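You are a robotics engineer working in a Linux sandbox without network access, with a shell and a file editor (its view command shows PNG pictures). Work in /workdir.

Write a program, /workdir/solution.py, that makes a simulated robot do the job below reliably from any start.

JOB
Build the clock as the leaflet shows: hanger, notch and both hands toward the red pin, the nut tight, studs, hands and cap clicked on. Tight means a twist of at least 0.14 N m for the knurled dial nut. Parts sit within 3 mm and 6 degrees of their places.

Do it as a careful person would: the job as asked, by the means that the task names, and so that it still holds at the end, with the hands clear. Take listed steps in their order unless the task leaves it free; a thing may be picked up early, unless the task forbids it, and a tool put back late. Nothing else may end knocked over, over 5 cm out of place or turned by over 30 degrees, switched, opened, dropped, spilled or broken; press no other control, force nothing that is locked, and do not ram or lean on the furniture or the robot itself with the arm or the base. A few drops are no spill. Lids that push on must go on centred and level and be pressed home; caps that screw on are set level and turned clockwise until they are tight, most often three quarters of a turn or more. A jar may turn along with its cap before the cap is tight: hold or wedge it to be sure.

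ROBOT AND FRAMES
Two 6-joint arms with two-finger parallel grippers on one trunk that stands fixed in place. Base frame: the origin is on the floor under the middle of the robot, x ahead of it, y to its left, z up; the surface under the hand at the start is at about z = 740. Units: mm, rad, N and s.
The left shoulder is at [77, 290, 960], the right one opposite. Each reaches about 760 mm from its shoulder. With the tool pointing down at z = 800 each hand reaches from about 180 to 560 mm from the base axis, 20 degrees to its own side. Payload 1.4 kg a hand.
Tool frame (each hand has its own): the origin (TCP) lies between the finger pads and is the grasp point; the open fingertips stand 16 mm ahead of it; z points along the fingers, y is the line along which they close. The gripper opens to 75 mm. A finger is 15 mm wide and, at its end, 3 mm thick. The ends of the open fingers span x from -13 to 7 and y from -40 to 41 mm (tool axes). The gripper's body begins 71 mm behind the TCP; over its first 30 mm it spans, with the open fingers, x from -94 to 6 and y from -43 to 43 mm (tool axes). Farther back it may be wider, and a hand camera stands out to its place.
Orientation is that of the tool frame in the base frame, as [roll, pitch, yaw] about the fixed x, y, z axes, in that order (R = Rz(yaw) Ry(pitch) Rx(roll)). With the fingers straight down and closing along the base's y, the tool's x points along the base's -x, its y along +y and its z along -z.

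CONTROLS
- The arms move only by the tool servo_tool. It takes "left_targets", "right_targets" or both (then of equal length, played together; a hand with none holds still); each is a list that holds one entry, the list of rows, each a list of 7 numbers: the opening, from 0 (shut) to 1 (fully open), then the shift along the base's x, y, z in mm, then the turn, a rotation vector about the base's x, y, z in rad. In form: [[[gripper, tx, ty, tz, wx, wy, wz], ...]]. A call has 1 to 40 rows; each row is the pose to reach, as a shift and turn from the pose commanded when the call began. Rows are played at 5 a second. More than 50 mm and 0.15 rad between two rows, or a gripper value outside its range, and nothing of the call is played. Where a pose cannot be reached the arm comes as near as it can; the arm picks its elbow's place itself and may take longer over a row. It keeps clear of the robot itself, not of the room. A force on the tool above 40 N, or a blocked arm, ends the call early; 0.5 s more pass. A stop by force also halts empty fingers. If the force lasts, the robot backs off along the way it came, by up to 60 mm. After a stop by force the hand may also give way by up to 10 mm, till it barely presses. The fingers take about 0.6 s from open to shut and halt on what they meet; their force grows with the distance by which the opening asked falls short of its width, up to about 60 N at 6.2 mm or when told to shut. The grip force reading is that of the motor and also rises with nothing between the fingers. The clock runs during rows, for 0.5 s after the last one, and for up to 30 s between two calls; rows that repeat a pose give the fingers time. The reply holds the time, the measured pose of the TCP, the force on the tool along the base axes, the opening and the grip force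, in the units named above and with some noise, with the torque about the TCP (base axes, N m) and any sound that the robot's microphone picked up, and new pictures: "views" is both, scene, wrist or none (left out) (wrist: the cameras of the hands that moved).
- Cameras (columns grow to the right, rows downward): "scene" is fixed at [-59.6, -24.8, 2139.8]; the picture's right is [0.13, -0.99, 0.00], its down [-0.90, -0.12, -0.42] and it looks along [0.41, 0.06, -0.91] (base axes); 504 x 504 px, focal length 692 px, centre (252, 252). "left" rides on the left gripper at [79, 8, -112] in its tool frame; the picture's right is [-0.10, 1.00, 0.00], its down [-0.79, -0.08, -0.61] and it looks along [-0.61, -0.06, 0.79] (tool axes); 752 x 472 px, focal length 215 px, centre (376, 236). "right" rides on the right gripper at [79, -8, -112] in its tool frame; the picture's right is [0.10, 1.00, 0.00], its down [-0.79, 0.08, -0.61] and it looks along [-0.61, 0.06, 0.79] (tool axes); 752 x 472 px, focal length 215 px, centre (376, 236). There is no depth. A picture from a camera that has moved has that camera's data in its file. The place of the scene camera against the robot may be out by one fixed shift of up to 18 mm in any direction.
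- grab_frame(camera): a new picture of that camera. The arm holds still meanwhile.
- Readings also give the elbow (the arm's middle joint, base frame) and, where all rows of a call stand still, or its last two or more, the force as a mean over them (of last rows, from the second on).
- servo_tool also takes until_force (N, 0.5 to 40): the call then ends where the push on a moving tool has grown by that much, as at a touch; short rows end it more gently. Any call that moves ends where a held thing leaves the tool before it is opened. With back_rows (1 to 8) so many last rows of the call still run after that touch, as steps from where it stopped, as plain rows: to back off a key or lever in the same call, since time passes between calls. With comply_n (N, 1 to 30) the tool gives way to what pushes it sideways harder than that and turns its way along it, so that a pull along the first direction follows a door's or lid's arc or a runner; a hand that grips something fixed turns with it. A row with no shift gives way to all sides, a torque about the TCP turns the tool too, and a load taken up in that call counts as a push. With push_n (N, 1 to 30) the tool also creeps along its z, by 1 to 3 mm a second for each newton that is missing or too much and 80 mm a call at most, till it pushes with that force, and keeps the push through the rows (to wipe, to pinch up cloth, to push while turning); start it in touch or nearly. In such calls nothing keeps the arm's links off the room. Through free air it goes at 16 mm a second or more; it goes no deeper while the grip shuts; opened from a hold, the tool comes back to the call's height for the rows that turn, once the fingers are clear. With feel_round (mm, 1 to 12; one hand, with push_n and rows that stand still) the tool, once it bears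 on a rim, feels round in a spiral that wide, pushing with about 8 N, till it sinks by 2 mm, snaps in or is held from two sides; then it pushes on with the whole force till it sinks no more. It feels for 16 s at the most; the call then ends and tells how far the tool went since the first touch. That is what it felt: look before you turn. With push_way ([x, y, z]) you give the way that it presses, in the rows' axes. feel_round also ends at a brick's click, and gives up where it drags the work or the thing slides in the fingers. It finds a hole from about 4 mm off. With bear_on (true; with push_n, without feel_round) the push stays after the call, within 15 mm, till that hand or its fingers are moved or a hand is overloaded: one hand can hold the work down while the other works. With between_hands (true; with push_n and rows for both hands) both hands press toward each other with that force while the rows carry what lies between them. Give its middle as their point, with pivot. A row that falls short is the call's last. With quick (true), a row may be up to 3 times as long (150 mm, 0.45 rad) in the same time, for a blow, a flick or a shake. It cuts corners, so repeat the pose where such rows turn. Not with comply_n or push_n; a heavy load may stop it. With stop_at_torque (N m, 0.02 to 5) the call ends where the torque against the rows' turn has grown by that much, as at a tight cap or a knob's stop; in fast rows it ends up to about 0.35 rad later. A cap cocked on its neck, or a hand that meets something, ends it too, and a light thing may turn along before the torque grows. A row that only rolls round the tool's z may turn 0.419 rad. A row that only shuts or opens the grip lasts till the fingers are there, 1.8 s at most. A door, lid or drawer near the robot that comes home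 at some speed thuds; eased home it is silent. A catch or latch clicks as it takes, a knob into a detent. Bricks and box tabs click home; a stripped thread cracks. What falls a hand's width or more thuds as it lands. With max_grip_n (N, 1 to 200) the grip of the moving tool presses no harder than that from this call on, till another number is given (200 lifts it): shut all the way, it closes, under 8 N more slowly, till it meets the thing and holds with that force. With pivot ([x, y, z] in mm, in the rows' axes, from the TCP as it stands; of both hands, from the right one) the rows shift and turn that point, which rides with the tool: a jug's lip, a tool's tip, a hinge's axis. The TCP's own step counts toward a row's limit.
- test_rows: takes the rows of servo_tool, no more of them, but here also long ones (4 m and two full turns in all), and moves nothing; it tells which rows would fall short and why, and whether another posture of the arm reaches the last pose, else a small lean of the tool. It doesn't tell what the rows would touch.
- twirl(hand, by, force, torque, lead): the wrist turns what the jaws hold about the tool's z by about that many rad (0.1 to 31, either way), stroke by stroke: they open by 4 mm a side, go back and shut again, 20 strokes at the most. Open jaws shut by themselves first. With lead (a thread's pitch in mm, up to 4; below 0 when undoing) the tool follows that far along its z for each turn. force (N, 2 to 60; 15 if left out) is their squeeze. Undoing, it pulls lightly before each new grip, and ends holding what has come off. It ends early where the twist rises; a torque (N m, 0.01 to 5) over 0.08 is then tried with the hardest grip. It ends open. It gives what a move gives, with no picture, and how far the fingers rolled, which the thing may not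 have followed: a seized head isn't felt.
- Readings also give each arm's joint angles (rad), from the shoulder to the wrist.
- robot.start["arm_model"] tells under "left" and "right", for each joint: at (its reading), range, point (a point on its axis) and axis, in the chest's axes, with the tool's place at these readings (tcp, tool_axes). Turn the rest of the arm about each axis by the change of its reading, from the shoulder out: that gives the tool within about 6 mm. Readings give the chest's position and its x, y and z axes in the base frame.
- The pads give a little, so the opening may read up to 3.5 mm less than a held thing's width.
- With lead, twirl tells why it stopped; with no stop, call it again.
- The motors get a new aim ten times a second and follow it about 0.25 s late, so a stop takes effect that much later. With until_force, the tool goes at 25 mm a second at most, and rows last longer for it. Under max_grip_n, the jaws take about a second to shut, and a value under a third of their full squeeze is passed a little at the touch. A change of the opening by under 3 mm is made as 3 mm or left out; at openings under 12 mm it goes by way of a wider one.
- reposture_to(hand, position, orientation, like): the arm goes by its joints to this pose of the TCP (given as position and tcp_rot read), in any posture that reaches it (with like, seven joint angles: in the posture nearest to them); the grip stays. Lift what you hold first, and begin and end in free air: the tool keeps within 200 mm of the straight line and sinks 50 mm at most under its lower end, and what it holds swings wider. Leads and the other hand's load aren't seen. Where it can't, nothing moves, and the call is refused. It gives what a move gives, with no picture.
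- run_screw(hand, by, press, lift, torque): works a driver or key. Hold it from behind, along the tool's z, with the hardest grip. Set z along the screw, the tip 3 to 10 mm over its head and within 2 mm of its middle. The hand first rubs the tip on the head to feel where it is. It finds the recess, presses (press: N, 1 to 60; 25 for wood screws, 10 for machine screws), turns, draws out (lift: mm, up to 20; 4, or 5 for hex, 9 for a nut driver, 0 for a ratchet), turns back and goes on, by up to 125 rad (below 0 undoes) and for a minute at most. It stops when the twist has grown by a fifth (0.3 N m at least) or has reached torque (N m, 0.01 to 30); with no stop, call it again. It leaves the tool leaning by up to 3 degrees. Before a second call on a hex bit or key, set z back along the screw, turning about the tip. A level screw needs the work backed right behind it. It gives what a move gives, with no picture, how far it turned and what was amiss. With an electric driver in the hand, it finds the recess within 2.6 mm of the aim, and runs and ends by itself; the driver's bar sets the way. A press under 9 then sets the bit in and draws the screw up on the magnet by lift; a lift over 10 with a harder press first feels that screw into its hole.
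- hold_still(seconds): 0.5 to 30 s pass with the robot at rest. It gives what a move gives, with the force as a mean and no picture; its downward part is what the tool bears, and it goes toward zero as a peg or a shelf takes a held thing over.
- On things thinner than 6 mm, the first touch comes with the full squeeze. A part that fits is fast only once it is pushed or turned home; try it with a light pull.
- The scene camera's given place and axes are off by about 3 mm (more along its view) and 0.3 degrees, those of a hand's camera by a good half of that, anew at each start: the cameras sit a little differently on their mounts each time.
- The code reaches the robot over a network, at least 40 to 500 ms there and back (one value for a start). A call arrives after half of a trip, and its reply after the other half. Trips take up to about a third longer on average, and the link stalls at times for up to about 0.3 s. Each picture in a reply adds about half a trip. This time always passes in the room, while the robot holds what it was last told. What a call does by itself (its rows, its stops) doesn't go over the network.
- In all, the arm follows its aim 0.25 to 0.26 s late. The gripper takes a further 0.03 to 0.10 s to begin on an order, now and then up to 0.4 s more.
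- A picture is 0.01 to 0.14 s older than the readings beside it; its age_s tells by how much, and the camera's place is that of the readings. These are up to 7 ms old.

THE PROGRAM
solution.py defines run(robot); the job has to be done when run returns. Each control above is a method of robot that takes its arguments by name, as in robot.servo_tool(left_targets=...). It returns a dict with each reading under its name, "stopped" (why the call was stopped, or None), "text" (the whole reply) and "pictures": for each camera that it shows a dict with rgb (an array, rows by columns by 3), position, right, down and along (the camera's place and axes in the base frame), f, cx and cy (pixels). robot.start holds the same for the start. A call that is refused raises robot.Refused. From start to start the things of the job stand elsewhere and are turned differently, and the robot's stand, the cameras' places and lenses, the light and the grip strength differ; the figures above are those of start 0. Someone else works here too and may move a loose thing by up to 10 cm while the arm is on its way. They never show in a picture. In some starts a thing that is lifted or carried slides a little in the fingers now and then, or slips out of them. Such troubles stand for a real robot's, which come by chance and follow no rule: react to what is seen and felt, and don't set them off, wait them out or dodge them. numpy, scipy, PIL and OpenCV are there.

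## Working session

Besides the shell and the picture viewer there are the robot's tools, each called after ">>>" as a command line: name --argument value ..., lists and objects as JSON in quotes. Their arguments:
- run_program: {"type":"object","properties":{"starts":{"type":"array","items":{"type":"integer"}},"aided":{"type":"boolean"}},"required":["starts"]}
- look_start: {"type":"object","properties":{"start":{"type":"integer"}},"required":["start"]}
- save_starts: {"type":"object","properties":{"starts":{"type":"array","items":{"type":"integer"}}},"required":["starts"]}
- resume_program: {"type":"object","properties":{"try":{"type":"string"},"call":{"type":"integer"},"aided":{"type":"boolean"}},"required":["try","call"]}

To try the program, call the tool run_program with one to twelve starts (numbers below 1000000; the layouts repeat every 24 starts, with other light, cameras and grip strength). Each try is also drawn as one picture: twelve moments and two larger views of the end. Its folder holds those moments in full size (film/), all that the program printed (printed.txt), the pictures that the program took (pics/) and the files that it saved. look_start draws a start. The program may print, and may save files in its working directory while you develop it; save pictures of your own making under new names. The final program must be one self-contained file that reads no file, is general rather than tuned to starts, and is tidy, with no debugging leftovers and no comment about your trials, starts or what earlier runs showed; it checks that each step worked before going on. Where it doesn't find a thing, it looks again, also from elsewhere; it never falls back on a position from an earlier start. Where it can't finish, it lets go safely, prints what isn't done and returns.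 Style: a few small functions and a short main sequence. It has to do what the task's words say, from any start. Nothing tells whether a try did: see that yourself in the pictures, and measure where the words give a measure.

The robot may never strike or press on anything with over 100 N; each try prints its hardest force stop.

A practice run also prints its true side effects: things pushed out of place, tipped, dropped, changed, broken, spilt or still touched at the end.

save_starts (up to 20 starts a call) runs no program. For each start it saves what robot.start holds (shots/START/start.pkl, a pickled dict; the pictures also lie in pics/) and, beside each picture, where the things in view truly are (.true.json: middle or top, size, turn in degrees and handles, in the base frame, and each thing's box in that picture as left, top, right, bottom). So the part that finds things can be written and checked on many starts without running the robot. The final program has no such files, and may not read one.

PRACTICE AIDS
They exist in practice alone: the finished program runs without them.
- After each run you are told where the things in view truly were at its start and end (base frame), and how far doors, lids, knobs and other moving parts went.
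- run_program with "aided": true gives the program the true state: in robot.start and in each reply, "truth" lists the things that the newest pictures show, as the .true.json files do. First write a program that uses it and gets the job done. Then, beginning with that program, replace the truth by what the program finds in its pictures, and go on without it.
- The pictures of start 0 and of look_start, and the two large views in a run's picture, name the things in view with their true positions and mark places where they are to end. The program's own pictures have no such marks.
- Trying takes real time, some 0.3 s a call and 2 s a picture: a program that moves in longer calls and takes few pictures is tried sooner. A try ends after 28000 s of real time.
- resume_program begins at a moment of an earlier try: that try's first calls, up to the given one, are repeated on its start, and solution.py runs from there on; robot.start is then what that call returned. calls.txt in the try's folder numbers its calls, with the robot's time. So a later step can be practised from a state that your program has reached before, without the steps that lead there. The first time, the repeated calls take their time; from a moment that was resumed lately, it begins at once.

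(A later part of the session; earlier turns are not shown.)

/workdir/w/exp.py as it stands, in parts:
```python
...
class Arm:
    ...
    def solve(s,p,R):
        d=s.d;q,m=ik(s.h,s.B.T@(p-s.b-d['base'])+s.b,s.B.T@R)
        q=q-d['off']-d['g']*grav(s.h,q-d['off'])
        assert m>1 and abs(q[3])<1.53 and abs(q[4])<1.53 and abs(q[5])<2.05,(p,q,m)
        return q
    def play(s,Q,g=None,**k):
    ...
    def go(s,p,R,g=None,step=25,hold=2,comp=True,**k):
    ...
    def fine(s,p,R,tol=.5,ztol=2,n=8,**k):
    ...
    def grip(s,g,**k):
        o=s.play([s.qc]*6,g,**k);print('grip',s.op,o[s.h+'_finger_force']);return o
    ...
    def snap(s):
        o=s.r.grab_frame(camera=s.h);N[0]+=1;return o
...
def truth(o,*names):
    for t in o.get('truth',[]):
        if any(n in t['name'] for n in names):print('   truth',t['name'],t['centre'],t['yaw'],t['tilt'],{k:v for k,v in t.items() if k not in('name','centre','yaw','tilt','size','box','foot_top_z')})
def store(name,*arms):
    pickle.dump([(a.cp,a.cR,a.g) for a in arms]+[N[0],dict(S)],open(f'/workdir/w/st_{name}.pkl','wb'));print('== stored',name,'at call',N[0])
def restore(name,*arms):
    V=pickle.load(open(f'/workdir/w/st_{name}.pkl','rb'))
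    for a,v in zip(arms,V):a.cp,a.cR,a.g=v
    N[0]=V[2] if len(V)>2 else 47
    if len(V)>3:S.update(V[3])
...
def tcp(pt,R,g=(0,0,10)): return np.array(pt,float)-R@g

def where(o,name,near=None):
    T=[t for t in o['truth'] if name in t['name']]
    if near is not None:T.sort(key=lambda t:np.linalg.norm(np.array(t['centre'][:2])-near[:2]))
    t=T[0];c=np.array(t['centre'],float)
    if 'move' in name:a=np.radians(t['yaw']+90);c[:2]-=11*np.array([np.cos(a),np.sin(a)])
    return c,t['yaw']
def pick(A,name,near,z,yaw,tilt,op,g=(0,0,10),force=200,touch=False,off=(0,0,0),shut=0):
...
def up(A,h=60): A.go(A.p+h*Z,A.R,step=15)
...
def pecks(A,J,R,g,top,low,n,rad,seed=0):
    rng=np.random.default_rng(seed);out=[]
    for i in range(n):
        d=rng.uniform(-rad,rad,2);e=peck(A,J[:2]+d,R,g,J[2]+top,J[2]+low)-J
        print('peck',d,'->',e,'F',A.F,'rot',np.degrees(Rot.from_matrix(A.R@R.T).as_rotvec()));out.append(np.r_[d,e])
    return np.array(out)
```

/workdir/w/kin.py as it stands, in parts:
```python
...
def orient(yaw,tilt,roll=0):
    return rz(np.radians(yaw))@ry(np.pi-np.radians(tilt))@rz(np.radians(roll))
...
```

```bash
cd /workdir; cat > solution.py <<'E'
import sys
sys.path.insert(0,'/workdir/w')
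from exp import *
def u(a): return np.array([np.cos(np.radians(a)),np.sin(np.radians(a)),0])
def feas(A,p,R):
    try:A.solve(p,R);return True
    except AssertionError:return False
def run(robot):
    L=Arm(robot,'left');Rr=Arm(robot,'right');restore('i',L,Rr);g=S['g']
    J=np.array([518.5,50,811.5]);R=orient(-30,25)
    print([y for y in range(-150,100,5) if feas(L,tcp(J,orient(y,25),g),orient(y,25))])
    for z in (-12,-14):
        L.go(tcp(J+z*Z,R,g),R,step=2,hold=2,comp=False);e=L.p+L.R@g-J;print(z,e,L.F)
    truth(L.snap(),'nut')
    c=L.p+L.R@g;y0=-30
    for k in range(5):
        for y in range(y0-10,-76,-10):
            R=orient(y,25);L.go(tcp(c-4*Z,R,g),R,comp=False)
            print(k,y,L.p+L.R@g-J,'rot',np.degrees(Rot.from_matrix(L.R@R.T).as_rotvec()),L.F,L.T.tolist())
            if abs(np.degrees(Rot.from_matrix(L.R@R.T).as_rotvec()[2]))>3:break
        else:
            c=L.p+L.R@g;truth(L.snap(),'nut');L.go(L.p,L.R);L.grip(30);y0=15
            for y in range(-60,16,15):R=orient(y,25);L.go(tcp(c,R,g),R,hold=0 if y<15 else 2)
            L.grip(0);truth(L.snap(),'nut');continue
        break
    truth(L.snap(),'nut','poured');store('j',L,Rr)
E
```

```text
(no output)
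```

>>> resume_program --try "runs/024_start0" --call 201 --aided true

```text
start 0: the program ran to its end; ended at 495 s after 99 calls; force stops 0; side effects: clock nut is still touched; picture: runs/025_start0/film.png
truly, at the start (base frame, mm): clock movement middle [321.0, 99.0, 769.0], turned 75.0 degrees; poured dial middle [575.0, 285.0, 795.0], turned -125.0 degrees; rubber washer middle [388.0, -110.0, 741.0], turned 148.0 degrees; brass washer middle [513.0, -109.0, 741.0], turned 163.0 degrees; knurled dial nut middle [369.0, -5.0, 744.0], turned 168.0 degrees; hour stud middle [484.0, -323.0, 747.0], turned 104.0 degrees; hour stud middle [671.0, -122.0, 747.0], turned 149.0 degrees; hour stud middle [386.0, -160.0, 747.0], turned 162.0 degrees; hour stud middle [412.0, -64.0, 747.0], turned 130.0 degrees; short hour hand middle [497.0, 338.0, 744.0], turned -66.0 degrees; long minute hand middle [454.0, 424.0, 744.0], turned 110.0 degrees; centre cap middle [397.0, 73.0, 745.0], turned -75.0 degrees
truly, at the end (base frame, mm): clock movement middle [532.0, 49.0, 799.0], turned -90.0 degrees; poured dial middle [520.0, 48.0, 792.0], turned -89.0 degrees; brass washer middle [521.0, 49.0, 796.0], turned 174.0 degrees; knurled dial nut middle [521.0, 49.0, 806.0], turned 145.0 degrees; hour stud middle [484.0, -323.0, 747.0], turned 104.0 degrees; hour stud middle [671.0, -122.0, 747.0], turned 149.0 degrees; hour stud middle [386.0, -160.0, 747.0], turned 162.0 degrees; hour stud middle [412.0, -64.0, 747.0], turned 130.0 degrees; short hour hand middle [497.0, 338.0, 744.0], turned -66.0 degrees; long minute hand middle [454.0, 424.0, 744.0], turned 110.0 degrees; centre cap middle [397.0, 73.0, 745.0], turned -75.0 degrees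; leaflet middle [837.0, 55.0, 873.0], turned -91.0 degrees
-3.  -5.6] rot [-0.5 -0.2  0.4] [ 0.3 -0.7  0.5] [0.12, 0.18, 0.11]
   truth knurled dial nut [520.0, 49.0, 806.0] -39.0 0 {}
   truth long minute hand [454.0, 424.0, 744.0] 110.0 0 {}
grip 29.5 0.0
grip 19.6 59.7
   truth knurled dial nut [520.0, 50.0, 806.0] -39.0 0 {}
   truth long minute hand [454.0, 424.0, 744.0] 110.0 0 {}
3 5 [ 4.  -1.  -5.7] rot [ 0.3 -0.3  0.4] [ 2.2 -1.6  1.3] [-0.01, 0.08, 0.04]
3 -5 [ 4.2 -1.1 -5.7] rot [ 0.  -0.4  0.4] [ 4.4 -2.9  1.7] [0.01, 0.12, 0.04]
3 -15 [ 4.6 -1.5 -5.9] rot [ 0.  -0.2  0.2] [ 1.5 -1.   1.3] [-0.07, 0.06, 0.02]
3 -25 [ 4.7 -2.2 -5.7] rot [ 0.  -0.2  0.5] [ 2.6 -1.9  1.1] [-0.01, 0.03, 0.05]
3 -35 [ 4.4 -2.4 -5.9] rot [-0.1 -0.4  0.6] [-1.7  0.5  1. ] [-0.02, 0.07, 0.05]
3 -45 [ 4.3 -2.6 -5.9] rot [-0.1 -0.4  0.3] [-5.   1.6  0.3] [-0.03, 0.01, 0.01]
3 -55 [ 4.1 -3.1 -5.9] rot [-0.2 -0.2  0.6] [-4.5  1.8  0.1] [-0.02, 0.02, 0.01]
3 -65 [ 4.2 -3.1 -5.9] rot [-0.4 -0.1  0.4] [-1.3  0.1  0.9] [0.06, 0.06, 0.02]
3 -75 [ 4.1 -3.5 -5.6] rot [-0.5 -0.2  0.4] [-4.5  1.1  0.3] [0.04, 0.15, 0.07]
   truth knurled dial nut [520.0, 50.0, 806.0] -128.0 0 {}
   truth long minute hand [454.0, 424.0, 744.0] 110.0 0 {}
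grip 29.5 0.0
grip 19.5 59.5
   truth knurled dial nut [520.0, 49.0, 806.0] -126.0 1 {}
   truth long minute hand [454.0, 424.0, 744.0] 110.0 0 {}
4 5 [ 4.3 -1.8 -4.8] rot [ 0.2 -0.2  0.3] [ 5.  -3.   2.2] [-0.03, 0.17, 0.04]
4 -5 [ 4.6 -1.8 -4.9] rot [ 0.4 -0.3  0.4] [ 4.6 -2.6  1.6] [0.01, 0.15, 0.01]
4 -15 [ 4.7 -2.1 -5.2] rot [-0.2 -0.1  0.7] [-2.1  1.2  1.4] [-0.03, 0.06, 0.07]
4 -25 [ 4.4 -2.8 -5.1] rot [-0.2 -0.3  0.8] [-1.1  0.   1.2] [0.01, 0.08, 0.05]
4 -35 [ 4.6 -2.5 -5.4] rot [-0.2 -0.3  0.7] [-1.1  0.5  1. ] [-0.03, 0.04, 0.06]
4 -45 [ 4.3 -3.2 -5.4] rot [-0.4 -0.2  0.6] [ 3.6 -1.8  0.9] [-0.03, 0.1, 0.04]
4 -55 [ 4.  -3.6 -5.4] rot [-0.3 -0.3  0.6] [-3.7  1.6 -0.1] [-0.06, 0.05, 0.03]
4 -65 [ 3.9 -3.8 -5.5] rot [-0.2 -0.2  0.7] [-5.1  1.7  0.1] [-0.01, 0.02, 0.07]
4 -75 [ 3.9 -3.8 -5.4] rot [-0.2  0.   0.1] [-7.7  2.7  0. ] [-0.03, -0.04, 0.03]
   truth knurled dial nut [520.0, 49.0, 806.0] 144.0 1 {}
   truth long minute hand [454.0, 424.0, 744.0] 110.0 0 {}
grip 30.4 0.1
grip 19.3 60.3
   truth knurled dial nut [521.0, 49.0, 806.0] 145.0 1 {}
   truth long minute hand [454.0, 424.0, 744.0] 110.0 0 {}
   truth poured dial [520.0, 48.0, 792.0] -89.0 0 {}
   truth knurled dial nut [521.0, 49.0, 806.0] 145.0 1 {}
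   truth long minute hand [454.0, 424.0, 744.0] 110.0 0 {}
== stored j at call 300
```

```bash
cd /workdir; cat runs/025_start0/printed.txt | grep -v minute
```

```text
[-125, -120, -115, -110, -105, -100, -95, -90, -85, -80, -75, -70, -65, -60, -55, -50, -45, -40, -35, -30, -25, -20, -15, -10, -5, 0, 5, 10, 15, 20, 25, 30, 35, 40, 45, 50, 55, 60, 65]
-12 [ 0.9  0.2 -5. ] [ 1.5 -1.2  2.4]
-14 [ 1.   0.1 -5.1] [ 1.  -0.1  3.1]
   truth knurled dial nut [519.0, 51.0, 807.0] 177.0 0 {}
0 -40 [ 2.   0.  -4.9] rot [-0.3 -0.4  0.2] [-5.5  2.4  0.1] [0.0, 0.04, 0.03]
0 -50 [ 1.9 -0.5 -4.9] rot [-0.4 -0.4  0.4] [-4.8  1.9  0.5] [-0.07, 0.04, 0.05]
0 -60 [ 2.6 -0.5 -4.8] rot [-0.5 -0.6  0.6] [-6.3  2.6  0.3] [-0.02, 0.02, 0.05]
0 -70 [ 2.5 -0.3 -5. ] rot [-0.6 -0.6  0.5] [-5.5  2.   0.8] [-0.03, 0.02, 0.04]
   truth knurled dial nut [520.0, 50.0, 807.0] 138.0 1 {}
grip 29.7 0.1
grip 19.6 59.8
   truth knurled dial nut [520.0, 50.0, 807.0] 139.0 0 {}
1 5 [ 3.1 -0.1 -5.4] rot [ 0.  -0.3  0.3] [ 4.2 -3.1  1.8] [0.07, 0.13, 0.04]
1 -5 [ 3.2 -0.  -5.3] rot [-0.1 -0.6  0.4] [ 5.8 -3.8  1.4] [0.12, 0.14, 0.05]
1 -15 [ 3.5 -0.3 -5.6] rot [-0.2 -0.4  0.4] [ 3.1 -2.5  0.8] [0.09, 0.12, 0.04]
1 -25 [ 3.4 -1.3 -5.6] rot [-0.  -0.3  0.5] [ 1.3 -0.7  1.5] [-0.05, 0.08, 0.06]
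1 -35 [ 3.3 -1.4 -5.7] rot [-0.3 -0.3  0.3] [ 1.3 -1.1  1.2] [0.08, 0.11, 0.09]
1 -45 [ 3.4 -1.2 -5.7] rot [-0.4 -0.2  0.4] [-1.6  0.4  0.1] [0.0, -0.01, 0.04]
1 -55 [ 3.2 -1.4 -5.7] rot [-0.3 -0.5  0.4] [-4.8  2.1  0.3] [0.0, 0.03, 0.05]
1 -65 [ 3.  -1.9 -5.6] rot [-0.3 -0.6  0.4] [-4.4  1.3  0.2] [-0.02, 0.0, 0.05]
1 -75 [ 3.4 -1.9 -5.5] rot [-0.2 -0.4  0.1] [-3.7  0.7  0.2] [-0.03, 0.1, 0.09]
   truth knurled dial nut [520.0, 50.0, 807.0] 49.0 1 {}
grip 29.7 0.0
grip 19.6 60.2
   truth knurled dial nut [520.0, 49.0, 807.0] 50.0 0 {}
2 5 [ 3.9 -0.9 -5.4] rot [-0.  -0.1  0.1] [ 3.5 -2.6  1.4] [0.02, 0.09, 0.06]
2 -5 [ 3.9 -1.  -5.5] rot [-0.2 -0.2  0.2] [ 1.  -0.7  1.2] [0.1, 0.1, 0.04]
2 -15 [ 3.5 -1.3 -5.4] rot [ 0.  -0.6  0.4] [-2.1  0.7  0.5] [-0.02, 0.02, 0.03]
2 -25 [ 3.7 -1.7 -5.5] rot [-0.1 -0.3  0.3] [ 4.4 -3.   1.7] [0.06, 0.14, 0.03]
2 -35 [ 3.8 -1.8 -5.7] rot [-0.2 -0.4  0.2] [ 0.2 -0.3  0.4] [-0.02, 0.07, 0.08]
2 -45 [ 3.3 -2.  -5.7] rot [-0.2 -0.5  0.2] [-4.6  1.9  0.5] [-0.02, 0.01, 0.01]
2 -55 [ 3.4 -2.4 -5.7] rot [-0.2 -0.6  0.4] [-1.3  0.1  0.7] [0.0, 0.04, 0.05]
2 -65 [ 3.7 -2.4 -5.8] rot [-0.3 -0.4  0.3] [-2.   0.3  0.9] [0.04, 0.02, 0.05]
2 -75 [ 3.9 -3.  -5.6] rot [-0.5 -0.2  0.4] [ 0.3 -0.7  0.5] [0.12, 0.18, 0.11]
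   truth knurled dial nut [520.0, 49.0, 806.0] -39.0 0 {}
grip 29.5 0.0
grip 19.6 59.7
   truth knurled dial nut [520.0, 50.0, 806.0] -39.0 0 {}
3 5 [ 4.  -1.  -5.7] rot [ 0.3 -0.3  0.4] [ 2.2 -1.6  1.3] [-0.01, 0.08, 0.04]
3 -5 [ 4.2 -1.1 -5.7] rot [ 0.  -0.4  0.4] [ 4.4 -2.9  1.7] [0.01, 0.12, 0.04]
3 -15 [ 4.6 -1.5 -5.9] rot [ 0.  -0.2  0.2] [ 1.5 -1.   1.3] [-0.07, 0.06, 0.02]
3 -25 [ 4.7 -2.2 -5.7] rot [ 0.  -0.2  0.5] [ 2.6 -1.9  1.1] [-0.01, 0.03, 0.05]
3 -35 [ 4.4 -2.4 -5.9] rot [-0.1 -0.4  0.6] [-1.7  0.5  1. ] [-0.02, 0.07, 0.05]
3 -45 [ 4.3 -2.6 -5.9] rot [-0.1 -0.4  0.3] [-5.   1.6  0.3] [-0.03, 0.01, 0.01]
3 -55 [ 4.1 -3.1 -5.9] rot [-0.2 -0.2  0.6] [-4.5  1.8  0.1] [-0.02, 0.02, 0.01]
3 -65 [ 4.2 -3.1 -5.9] rot [-0.4 -0.1  0.4] [-1.3  0.1  0.9] [0.06, 0.06, 0.02]
3 -75 [ 4.1 -3.5 -5.6] rot [-0.5 -0.2  0.4] [-4.5  1.1  0.3] [0.04, 0.15, 0.07]
   truth knurled dial nut [520.0, 50.0, 806.0] -128.0 0 {}
grip 29.5 0.0
grip 19.5 59.5
   truth knurled dial nut [520.0, 49.0, 806.0] -126.0 1 {}
4 5 [ 4.3 -1.8 -4.8] rot [ 0.2 -0.2  0.3] [ 5.  -3.   2.2] [-0.03, 0.17, 0.04]
4 -5 [ 4.6 -1.8 -4.9] rot [ 0.4 -0.3  0.4] [ 4.6 -2.6  1.6] [0.01, 0.15, 0.01]
4 -15 [ 4.7 -2.1 -5.2] rot [-0.2 -0.1  0.7] [-2.1  1.2  1.4] [-0.03, 0.06, 0.07]
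4 -25 [ 4.4 -2.8 -5.1] rot [-0.2 -0.3  0.8] [-1.1  0.   1.2] [0.01, 0.08, 0.05]
4 -35 [ 4.6 -2.5 -5.4] rot [-0.2 -0.3  0.7] [-1.1  0.5  1. ] [-0.03, 0.04, 0.06]
4 -45 [ 4.3 -3.2 -5.4] rot [-0.4 -0.2  0.6] [ 3.6 -1.8  0.9] [-0.03, 0.1, 0.04]
4 -55 [ 4.  -3.6 -5.4] rot [-0.3 -0.3  0.6] [-3.7  1.6 -0.1] [-0.06, 0.05, 0.03]
4 -65 [ 3.9 -3.8 -5.5] rot [-0.2 -0.2  0.7] [-5.1  1.7  0.1] [-0.01, 0.02, 0.07]
4 -75 [ 3.9 -3.8 -5.4] rot [-0.2  0.   0.1] [-7.7  2.7  0. ] [-0.03, -0.04, 0.03]
   truth knurled dial nut [520.0, 49.0, 806.0] 144.0 1 {}
grip 30.4 0.1
grip 19.3 60.3
   truth knurled dial nut [521.0, 49.0, 806.0] 145.0 1 {}
   truth poured dial [520.0, 48.0, 792.0] -89.0 0 {}
   truth knurled dial nut [521.0, 49.0, 806.0] 145.0 1 {}
== stored j at call 300
```

```bash
cd /workdir; cat > solution.py <<'E'
import sys
sys.path.insert(0,'/workdir/w')
from exp import *
def run(robot):
    L=Arm(robot,'left');Rr=Arm(robot,'right');restore('j',L,Rr);g=S['g']
    J=np.array([520.5,48.5,806.]);c=J.copy();y=-75
    def sweep(c,a,b,**k):
        n=int(abs(b-a)/6)+1
        return L.play([L.solve(tcp(c,orient(y,25),g),orient(y,25)) for y in list(np.linspace(a,b,n+1))[1:]+[b]*2],**k)
    L.go(tcp(c+8*Z,orient(y,25),g),orient(y,25),step=3);print('pull',L.p+L.R@g-J,L.F);truth(L.snap(),'nut')
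    L.go(tcp(c,orient(y,25),g),orient(y,25),step=3)
    for k in range(16):
        L.grip(30);sweep(c,y,50);y=50;L.fine(tcp(c,orient(y,25),g),orient(y,25),tol=1.5,ztol=1,n=3);L.grip(0)
        for b in (10,-30,-70,-110):
            sweep(c-3*Z,y,b);y=b;R=orient(y,25);lag=np.degrees(Rot.from_matrix(L.R@R.T).as_rotvec())
            print(k,y,L.p+L.R@g-J,'rot',lag,L.F,L.T.tolist())
            if lag[2]>2:break
        truth(L.snap(),'dial nut');c[2]=(L.p+L.R@g)[2]
        store(f'k{k}',L,Rr)
        if lag[2]>2:break
E
```

```text
(no output)
```

>>> resume_program --try "runs/025_start0" --call 300 --aided true

```text
start 0: the program ran to its end; ended at 808 s after 129 calls; force stops 0; side effects: clock washer is still touched; clock nut is still touched; picture: runs/026_start0/film.png
truly, at the start (base frame, mm): clock movement middle [321.0, 99.0, 769.0], turned 75.0 degrees; poured dial middle [575.0, 285.0, 795.0], turned -125.0 degrees; rubber washer middle [388.0, -110.0, 741.0], turned 148.0 degrees; brass washer middle [513.0, -109.0, 741.0], turned 163.0 degrees; knurled dial nut middle [369.0, -5.0, 744.0], turned 168.0 degrees; hour stud middle [484.0, -323.0, 747.0], turned 104.0 degrees; hour stud middle [671.0, -122.0, 747.0], turned 149.0 degrees; hour stud middle [386.0, -160.0, 747.0], turned 162.0 degrees; hour stud middle [412.0, -64.0, 747.0], turned 130.0 degrees; short hour hand middle [497.0, 338.0, 744.0], turned -66.0 degrees; long minute hand middle [454.0, 424.0, 744.0], turned 110.0 degrees; centre cap middle [397.0, 73.0, 745.0], turned -75.0 degrees
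truly, at the end (base frame, mm): clock movement middle [531.0, 50.0, 799.0], turned -91.0 degrees; poured dial middle [520.0, 51.0, 792.0], turned -91.0 degrees; brass washer middle [520.0, 50.0, 796.0], turned 161.0 degrees; knurled dial nut middle [520.0, 50.0, 801.0], turned 106.0 degrees; hour stud middle [484.0, -323.0, 747.0], turned 104.0 degrees; hour stud middle [671.0, -122.0, 747.0], turned 149.0 degrees; hour stud middle [386.0, -160.0, 747.0], turned 162.0 degrees; hour stud middle [412.0, -64.0, 747.0], turned 130.0 degrees; short hour hand middle [497.0, 338.0, 744.0], turned -66.0 degrees; long minute hand middle [454.0, 424.0, 744.0], turned 110.0 degrees; centre cap middle [397.0, 73.0, 745.0], turned -75.0 degrees; leaflet middle [837.0, 55.0, 873.0], turned -91.0 degrees
0.1
fine 0 [-0.2  1.   0.6]
grip 19.3 60.1
6 10 [ 1.6  1.4 -0.4] rot [ 0.  -0.5  0.4] [ 4.6 -3.   1.5] [0.0, 0.12, 0.01]
6 -30 [ 2.   0.5 -0.7] rot [-0.2 -0.4  0.4] [-0.8 -0.2  0.5] [0.03, 0.04, 0.04]
6 -70 [ 1.6 -0.8 -0.4] rot [-0.5 -0.3  0.1] [-4.   1.5 -0.5] [0.01, -0.04, 0.03]
6 -110 [ 1.2 -1.4 -0.5] rot [-0.4 -0.4 -0. ] [-9.2  2.5  0.1] [0.03, -0.02, 0.05]
   truth knurled dial nut [520.0, 50.0, 803.0] 21.0 1 {}
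== stored k6 at call 380
grip 30.4 0.0
fine 2 [-0.5  0.2 -0.7]
grip 19.6 60.0
7 10 [ 1.   1.5 -1.8] rot [ 0.2 -0.4  0.1] [ 3.6 -3.   1.1] [0.09, 0.09, 0.02]
7 -30 [ 1.9  0.5 -1.9] rot [-0.1 -0.4  0.2] [ 0.6 -0.9  0.3] [0.11, 0.14, 0.05]
7 -70 [ 1.7 -0.5 -1.9] rot [-0.4 -0.4  0.2] [-2.8  0.3 -0.2] [0.04, -0.02, 0.04]
7 -110 [ 1.4 -1.2 -1.8] rot [-0.5 -0.3 -0.1] [-9.1  2.7  0.1] [-0.02, -0.03, 0.03]
   truth knurled dial nut [520.0, 50.0, 803.0] -139.0 1 {}
== stored k7 at call 392
grip 29.7 0.0
fine 0 [-0.2  0.9  0.6]
grip 19.5 60.0
8 10 [ 1.4  1.3 -4.6] rot [ 0.1 -0.3  0.4] [ 5.2 -3.4  0.5] [0.06, 0.09, 0.08]
8 -30 [ 2.   0.5 -4.6] rot [-0.2 -0.5  0.3] [ 4.1 -2.9 -0.1] [0.11, 0.09, 0.05]
8 -70 [ 1.6 -0.4 -4.5] rot [-0.6 -0.3  0.1] [-1.4 -0.1 -1. ] [0.05, -0.01, 0.07]
8 -110 [ 0.8 -1.2 -4.3] rot [-0.3 -0.5 -0.3] [-7.7  2.2 -0.4] [0.03, -0.03, 0.05]
   truth knurled dial nut [519.0, 50.0, 803.0] 62.0 1 {}
== stored k8 at call 401
grip 29.5 0.0
fine 1 [ 1.  -0.9 -0.7]
grip 19.3 60.2
9 10 [ 1.   0.5 -4.5] rot [ 0.1 -0.1  0.1] [ 4.5 -3.2  1.2] [-0.03, 0.14, 0.03]
9 -30 [ 1.1  0.8 -5.1] rot [-0.2 -0.   0.1] [ 2.6 -2.   0.7] [0.07, 0.02, 0.04]
9 -70 [ 1.   0.3 -4.8] rot [-0.2 -0.3  0.2] [-6.3  1.9  0.1] [0.03, 0.03, 0.05]
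9 -110 [ 1.5 -0.6 -5. ] rot [-0.2 -0.3  0.4] [-7.8  2.1 -0.3] [0.06, 0.04, 0.08]
   truth knurled dial nut [519.0, 50.0, 802.0] -97.0 1 {}
== stored k9 at call 411
grip 30.3 0.0
fine 1 [0.5 0.5 0.9]
grip 19.6 60.2
10 10 [ 1.2  1.4 -4.3] rot [-0.1 -0.7  0. ] [ 3.1 -2.2  1.3] [0.09, 0.12, 0.05]
10 -30 [ 2.   0.2 -4.7] rot [-0.1 -0.4  0.9] [ 4.5 -2.6  1.4] [-0.02, 0.18, 0.08]
10 -70 [ 1.8 -0.9 -4.8] rot [-0.6  0.1  1.4] [-6.2  1.4 -0.1] [-0.08, -0.12, 0.24]
10 -110 [ 1.3 -1.8 -4.8] rot [-0.7  0.1  2. ] [-7.8  1.6  0.6] [-0.06, -0.02, 0.35]
   truth knurled dial nut [520.0, 50.0, 801.0] 120.0 0 {}
== stored k10 at call 421
grip 30.3 0.1
fine 2 [-0.9  0.4 -0.2]
grip 19.3 60.8
11 10 [-1.1  1.1 -4.9] rot [-0.2  0.1  2.4] [ 3.4 -3.8  1.3] [0.05, 0.05, 0.35]
   truth knurled dial nut [520.0, 50.0, 801.0] 106.0 0 {}
== stored k11 at call 429
```

```bash
cd /workdir; cat runs/026_start0/printed.txt | grep  'truth\|pull\|>>'
```

```text
pull [ 0.8 -0.1  2.1] [ 2.8 -2.2 -2.2]
   truth knurled dial nut [519.0, 51.0, 807.0] 55.0 1 {}
   truth long minute hand [454.0, 424.0, 744.0] 110.0 0 {}
   truth knurled dial nut [519.0, 50.0, 806.0] -105.0 1 {}
   truth knurled dial nut [519.0, 50.0, 806.0] 96.0 1 {}
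   truth knurled dial nut [519.0, 50.0, 805.0] -63.0 1 {}
   truth knurled dial nut [520.0, 50.0, 804.0] 138.0 0 {}
   truth knurled dial nut [519.0, 50.0, 804.0] -22.0 1 {}
   truth knurled dial nut [520.0, 50.0, 804.0] 178.0 1 {}
   truth knurled dial nut [520.0, 50.0, 803.0] 21.0 1 {}
   truth knurled dial nut [520.0, 50.0, 803.0] -139.0 1 {}
   truth knurled dial nut [519.0, 50.0, 803.0] 62.0 1 {}
   truth knurled dial nut [519.0, 50.0, 802.0] -97.0 1 {}
   truth knurled dial nut [520.0, 50.0, 801.0] 120.0 0 {}
   truth knurled dial nut [520.0, 50.0, 801.0] 106.0 0 {}
```

```bash
cd /workdir
cat > solution.py <<'E'
import sys
sys.path.insert(0,'/workdir/w')
from exp import *
def run(robot):
    L=Arm(robot,'left');Rr=Arm(robot,'right');restore('k11',L,Rr)
    L.go(L.p,L.R);L.grip(32);up(L,80);L.go([420,0,880],orient(-40,25));store('l',L,Rr)
    g,a=pick(L,'stud',[412,-64],749.5,-42,25,34,g=(4,0,14),force=200)
    R=orient(-30,25);J=np.array([454,50,799.5])
    L.go(tcp([412,-64,850],R,g),R);L.go(tcp(J+30*Z,R,g),R);L.go(tcp(J+14*Z,R,g),R);o=L.snap();c,a=where(o,'stud',J);print(c);c[2]+=2.5;g=L.R.T@(c-L.p);print(g)
    S['g']=g;store('m',L,Rr)
    pecks(L,J,R,g,10,-3,30,2.5)
    truth(L.snap(),'stud')
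E
```

```text
(no output)
```

>>> resume_program --try "runs/026_start0" --call 429 --aided true

```text
start 0: the program ran to its end; ended at 937 s after 52 calls; force stops 0; side effects: clock stud is still touched; picture: runs/027_start0/film.png
truly, at the start (base frame, mm): clock movement middle [321.0, 99.0, 769.0], turned 75.0 degrees; poured dial middle [575.0, 285.0, 795.0], turned -125.0 degrees; rubber washer middle [388.0, -110.0, 741.0], turned 148.0 degrees; brass washer middle [513.0, -109.0, 741.0], turned 163.0 degrees; knurled dial nut middle [369.0, -5.0, 744.0], turned 168.0 degrees; hour stud middle [484.0, -323.0, 747.0], turned 104.0 degrees; hour stud middle [671.0, -122.0, 747.0], turned 149.0 degrees; hour stud middle [386.0, -160.0, 747.0], turned 162.0 degrees; hour stud middle [412.0, -64.0, 747.0], turned 130.0 degrees; short hour hand middle [497.0, 338.0, 744.0], turned -66.0 degrees; long minute hand middle [454.0, 424.0, 744.0], turned 110.0 degrees; centre cap middle [397.0, 73.0, 745.0], turned -75.0 degrees
truly, at the end (base frame, mm): clock movement middle [531.0, 50.0, 799.0], turned -91.0 degrees; poured dial middle [519.0, 50.0, 792.0], turned -91.0 degrees; brass washer middle [520.0, 50.0, 796.0], turned 161.0 degrees; knurled dial nut middle [520.0, 50.0, 801.0], turned 107.0 degrees; hour stud middle [484.0, -323.0, 747.0], turned 104.0 degrees; hour stud middle [671.0, -122.0, 747.0], turned 149.0 degrees; hour stud middle [386.0, -160.0, 747.0], turned 162.0 degrees; hour stud middle [455.0, 46.0, 802.0], turned 143.0 degrees; short hour hand middle [497.0, 338.0, 744.0], turned -66.0 degrees; long minute hand middle [454.0, 424.0, 744.0], turned 110.0 degrees; centre cap middle [397.0, 73.0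, 745.0], turned -75.0 degrees; leaflet middle [837.0, 55.0, 873.0], turned -91.0 degrees
.  55. 812.]
[ 1.1  2.5 12.5]
== stored m at call 450
peck [ 0.7 -1.2] -> [ 3.7 -1.4  4.9] F [-1.8  1.8  3.3] rot [-0.3 -0.5 -0.1]
peck [-2.3 -2.4] -> [ 1.3 -3.5  5.1] F [ 0.9 -0.7  2.6] rot [-0.4 -0.5 -0.1]
peck [1.6 2.1] -> [1.6 3.6 1.5] F [-0.3 -0.5  2.9] rot [ 0.1 -0.2  0.2]
peck [0.5 1.1] -> [0.8 2.5 1.3] F [-2.   1.3  2. ] rot [ 0.  -0.1  0.1]
peck [0.2 2.2] -> [0.9 2.9 1.4] F [-0.1  0.2  2.9] rot [-0.2 -0.2  0.1]
peck [ 1.6 -2.5] -> [ 3.7 -1.9  5. ] F [-1.4  1.6  3.4] rot [-0.3 -0.5 -0.1]
peck [ 1.8 -2.3] -> [ 4.5 -2.6  5.1] F [0.  0.2 3.6] rot [-0.4 -0.6 -0.1]
peck [ 1.1 -1.6] -> [ 3.9 -2.5  5.4] F [ 1.2 -0.9  2.7] rot [-0.3 -0.5 -0.1]
peck [1.8 0.2] -> [ 3.1 -0.5  5.3] F [ 1.5 -1.3  5.5] rot [-0.2 -0.3 -0. ]
peck [-1.  -0.4] -> [0.9 0.2 5.3] F [0.  0.1 7.3] rot [-0.1 -0.1 -0.1]
peck [-2.4 -1.9] -> [-2.  0.  5.] F [ 1.7 -0.5  6.8] rot [ 0.3  0.2 -0.1]
peck [0.9 0.7] -> [4.1 0.2 5. ] F [-0.1 -0.1  3.5] rot [-0.3 -0.7  0.1]
peck [ 0.6 -0.6] -> [ 3.7 -0.1  5.3] F [0.1 0.  4.5] rot [-0.2 -0.5 -0. ]
peck [2.5 2.4] -> [1.5 3.3 2.4] F [ 0.  -0.3  1.7] rot [ 0.2 -0.   0.1]
peck [0.9 0.8] -> [0.5 2.3 1.5] F [-0.8  0.8  2.6] rot [ 0.1  0.  -0. ]
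peck [ 0.9 -0.6] -> [1.3 1.  4.5] F [-0.5  0.6  4.2] rot [ 0.1  0.  -0. ]
peck [-1.8  1.1] -> [0.2 2.3 1.4] F [0.  0.1 2.3] rot [-0.2 -0.4 -0. ]
peck [ 0.1 -0.9] -> [ 3.4 -1.2  5.2] F [-0.9  0.7  2.9] rot [-0.3 -0.6 -0.2]
peck [-0.1  1.9] -> [0.6 3.2 1.6] F [ 0.9 -0.5  2.7] rot [-0.  -0.1  0.1]
peck [ 2.2 -0.7] -> [ 4.9 -0.2  5.4] F [ 0.1 -0.4  1.8] rot [-0.3 -0.6  0.1]
peck [ 0.4 -0.9] -> [0.6 1.9 1.6] F [-0.   0.2  2.6] rot [ 0.2  0.1 -0. ]
peck [ 0.5 -0.8] -> [1.  1.2 4.2] F [ 1.3 -0.3  4.4] rot [ 0.2 -0.   0. ]
peck [-0.5  2. ] -> [0.5 2.7 1.4] F [-2.   1.5  1.9] rot [-0.1 -0.3  0. ]
peck [-1.4  0.6] -> [0.4 1.3 3.9] F [-0.1  0.2  4. ] rot [-0.1 -0.2 -0. ]
peck [-2.1  1.7] -> [-0.3  2.5  1.6] F [-1.1  1.   1.8] rot [-0.1 -0.3 -0. ]
peck [ 1.4 -1.3] -> [ 3.8 -1.1  5.2] F [ 0.4 -0.1  4.1] rot [-0.3 -0.6 -0. ]
peck [ 1.9 -2.2] -> [ 3.8 -1.6  5.1] F [-0.5  0.7  4.2] rot [-0.3 -0.6 -0. ]
peck [-0.8 -1.7] -> [ 2.  -2.2  5.1] F [-0.7  0.4  2.8] rot [-0.4 -0.6 -0.1]
peck [-0.2  1.5] -> [2.3 0.3 5.1] F [ 1.6 -1.   3.9] rot [-0.3 -0.6  0.1]
peck [-1.3 -2.2] -> [ 1.4 -2.7  5.2] F [ 0.5 -0.1  5. ] rot [-0.4 -0.6 -0.1]
   truth hour stud [484.0, -323.0, 747.0] 104.0 0 {}
   truth hour stud [671.0, -122.0, 747.0] 149.0 0 {}
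   truth hour stud [386.0, -160.0, 747.0] 162.0 0 {}
   truth hour stud [455.0, 46.0, 802.0] 143.0 1 {}
```

```bash
cd /workdir; cat runs/027_start0/printed.txt | head -24
```

```text
grip 31.6 0.1
== stored l at call 433
fine 3 [-0.2  2.4 -0.9]
grip 12.4 60.1
g [ 1.5 -1.1 13.4]
   truth hour stud [484.0, -323.0, 747.0] 104.0 0 {}
   truth hour stud [671.0, -122.0, 747.0] 149.0 0 {}
   truth hour stud [386.0, -160.0, 747.0] 162.0 0 {}
   truth hour stud [413.0, -62.0, 805.0] 131.0 2 {}
opening 12.4
[453.  55. 812.]
[ 1.1  2.5 12.5]
== stored m at call 450
peck [ 0.7 -1.2] -> [ 3.7 -1.4  4.9] F [-1.8  1.8  3.3] rot [-0.3 -0.5 -0.1]
peck [-2.3 -2.4] -> [ 1.3 -3.5  5.1] F [ 0.9 -0.7  2.6] rot [-0.4 -0.5 -0.1]
peck [1.6 2.1] -> [1.6 3.6 1.5] F [-0.3 -0.5  2.9] rot [ 0.1 -0.2  0.2]
peck [0.5 1.1] -> [0.8 2.5 1.3] F [-2.   1.3  2. ] rot [ 0.  -0.1  0.1]
peck [0.2 2.2] -> [0.9 2.9 1.4] F [-0.1  0.2  2.9] rot [-0.2 -0.2  0.1]
peck [ 1.6 -2.5] -> [ 3.7 -1.9  5. ] F [-1.4  1.6  3.4] rot [-0.3 -0.5 -0.1]
peck [ 1.8 -2.3] -> [ 4.5 -2.6  5.1] F [0.  0.2 3.6] rot [-0.4 -0.6 -0.1]
peck [ 1.1 -1.6] -> [ 3.9 -2.5  5.4] F [ 1.2 -0.9  2.7] rot [-0.3 -0.5 -0.1]
peck [1.8 0.2] -> [ 3.1 -0.5  5.3] F [ 1.5 -1.3  5.5] rot [-0.2 -0.3 -0. ]
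peck [-1.  -0.4] -> [0.9 0.2 5.3] F [0.  0.1 7.3] rot [-0.1 -0.1 -0.1]
peck [-2.4 -1.9] -> [-2.  0.  5.] F [ 1.7 -0.5  6.8] rot [ 0.3  0.2 -0.1]
```

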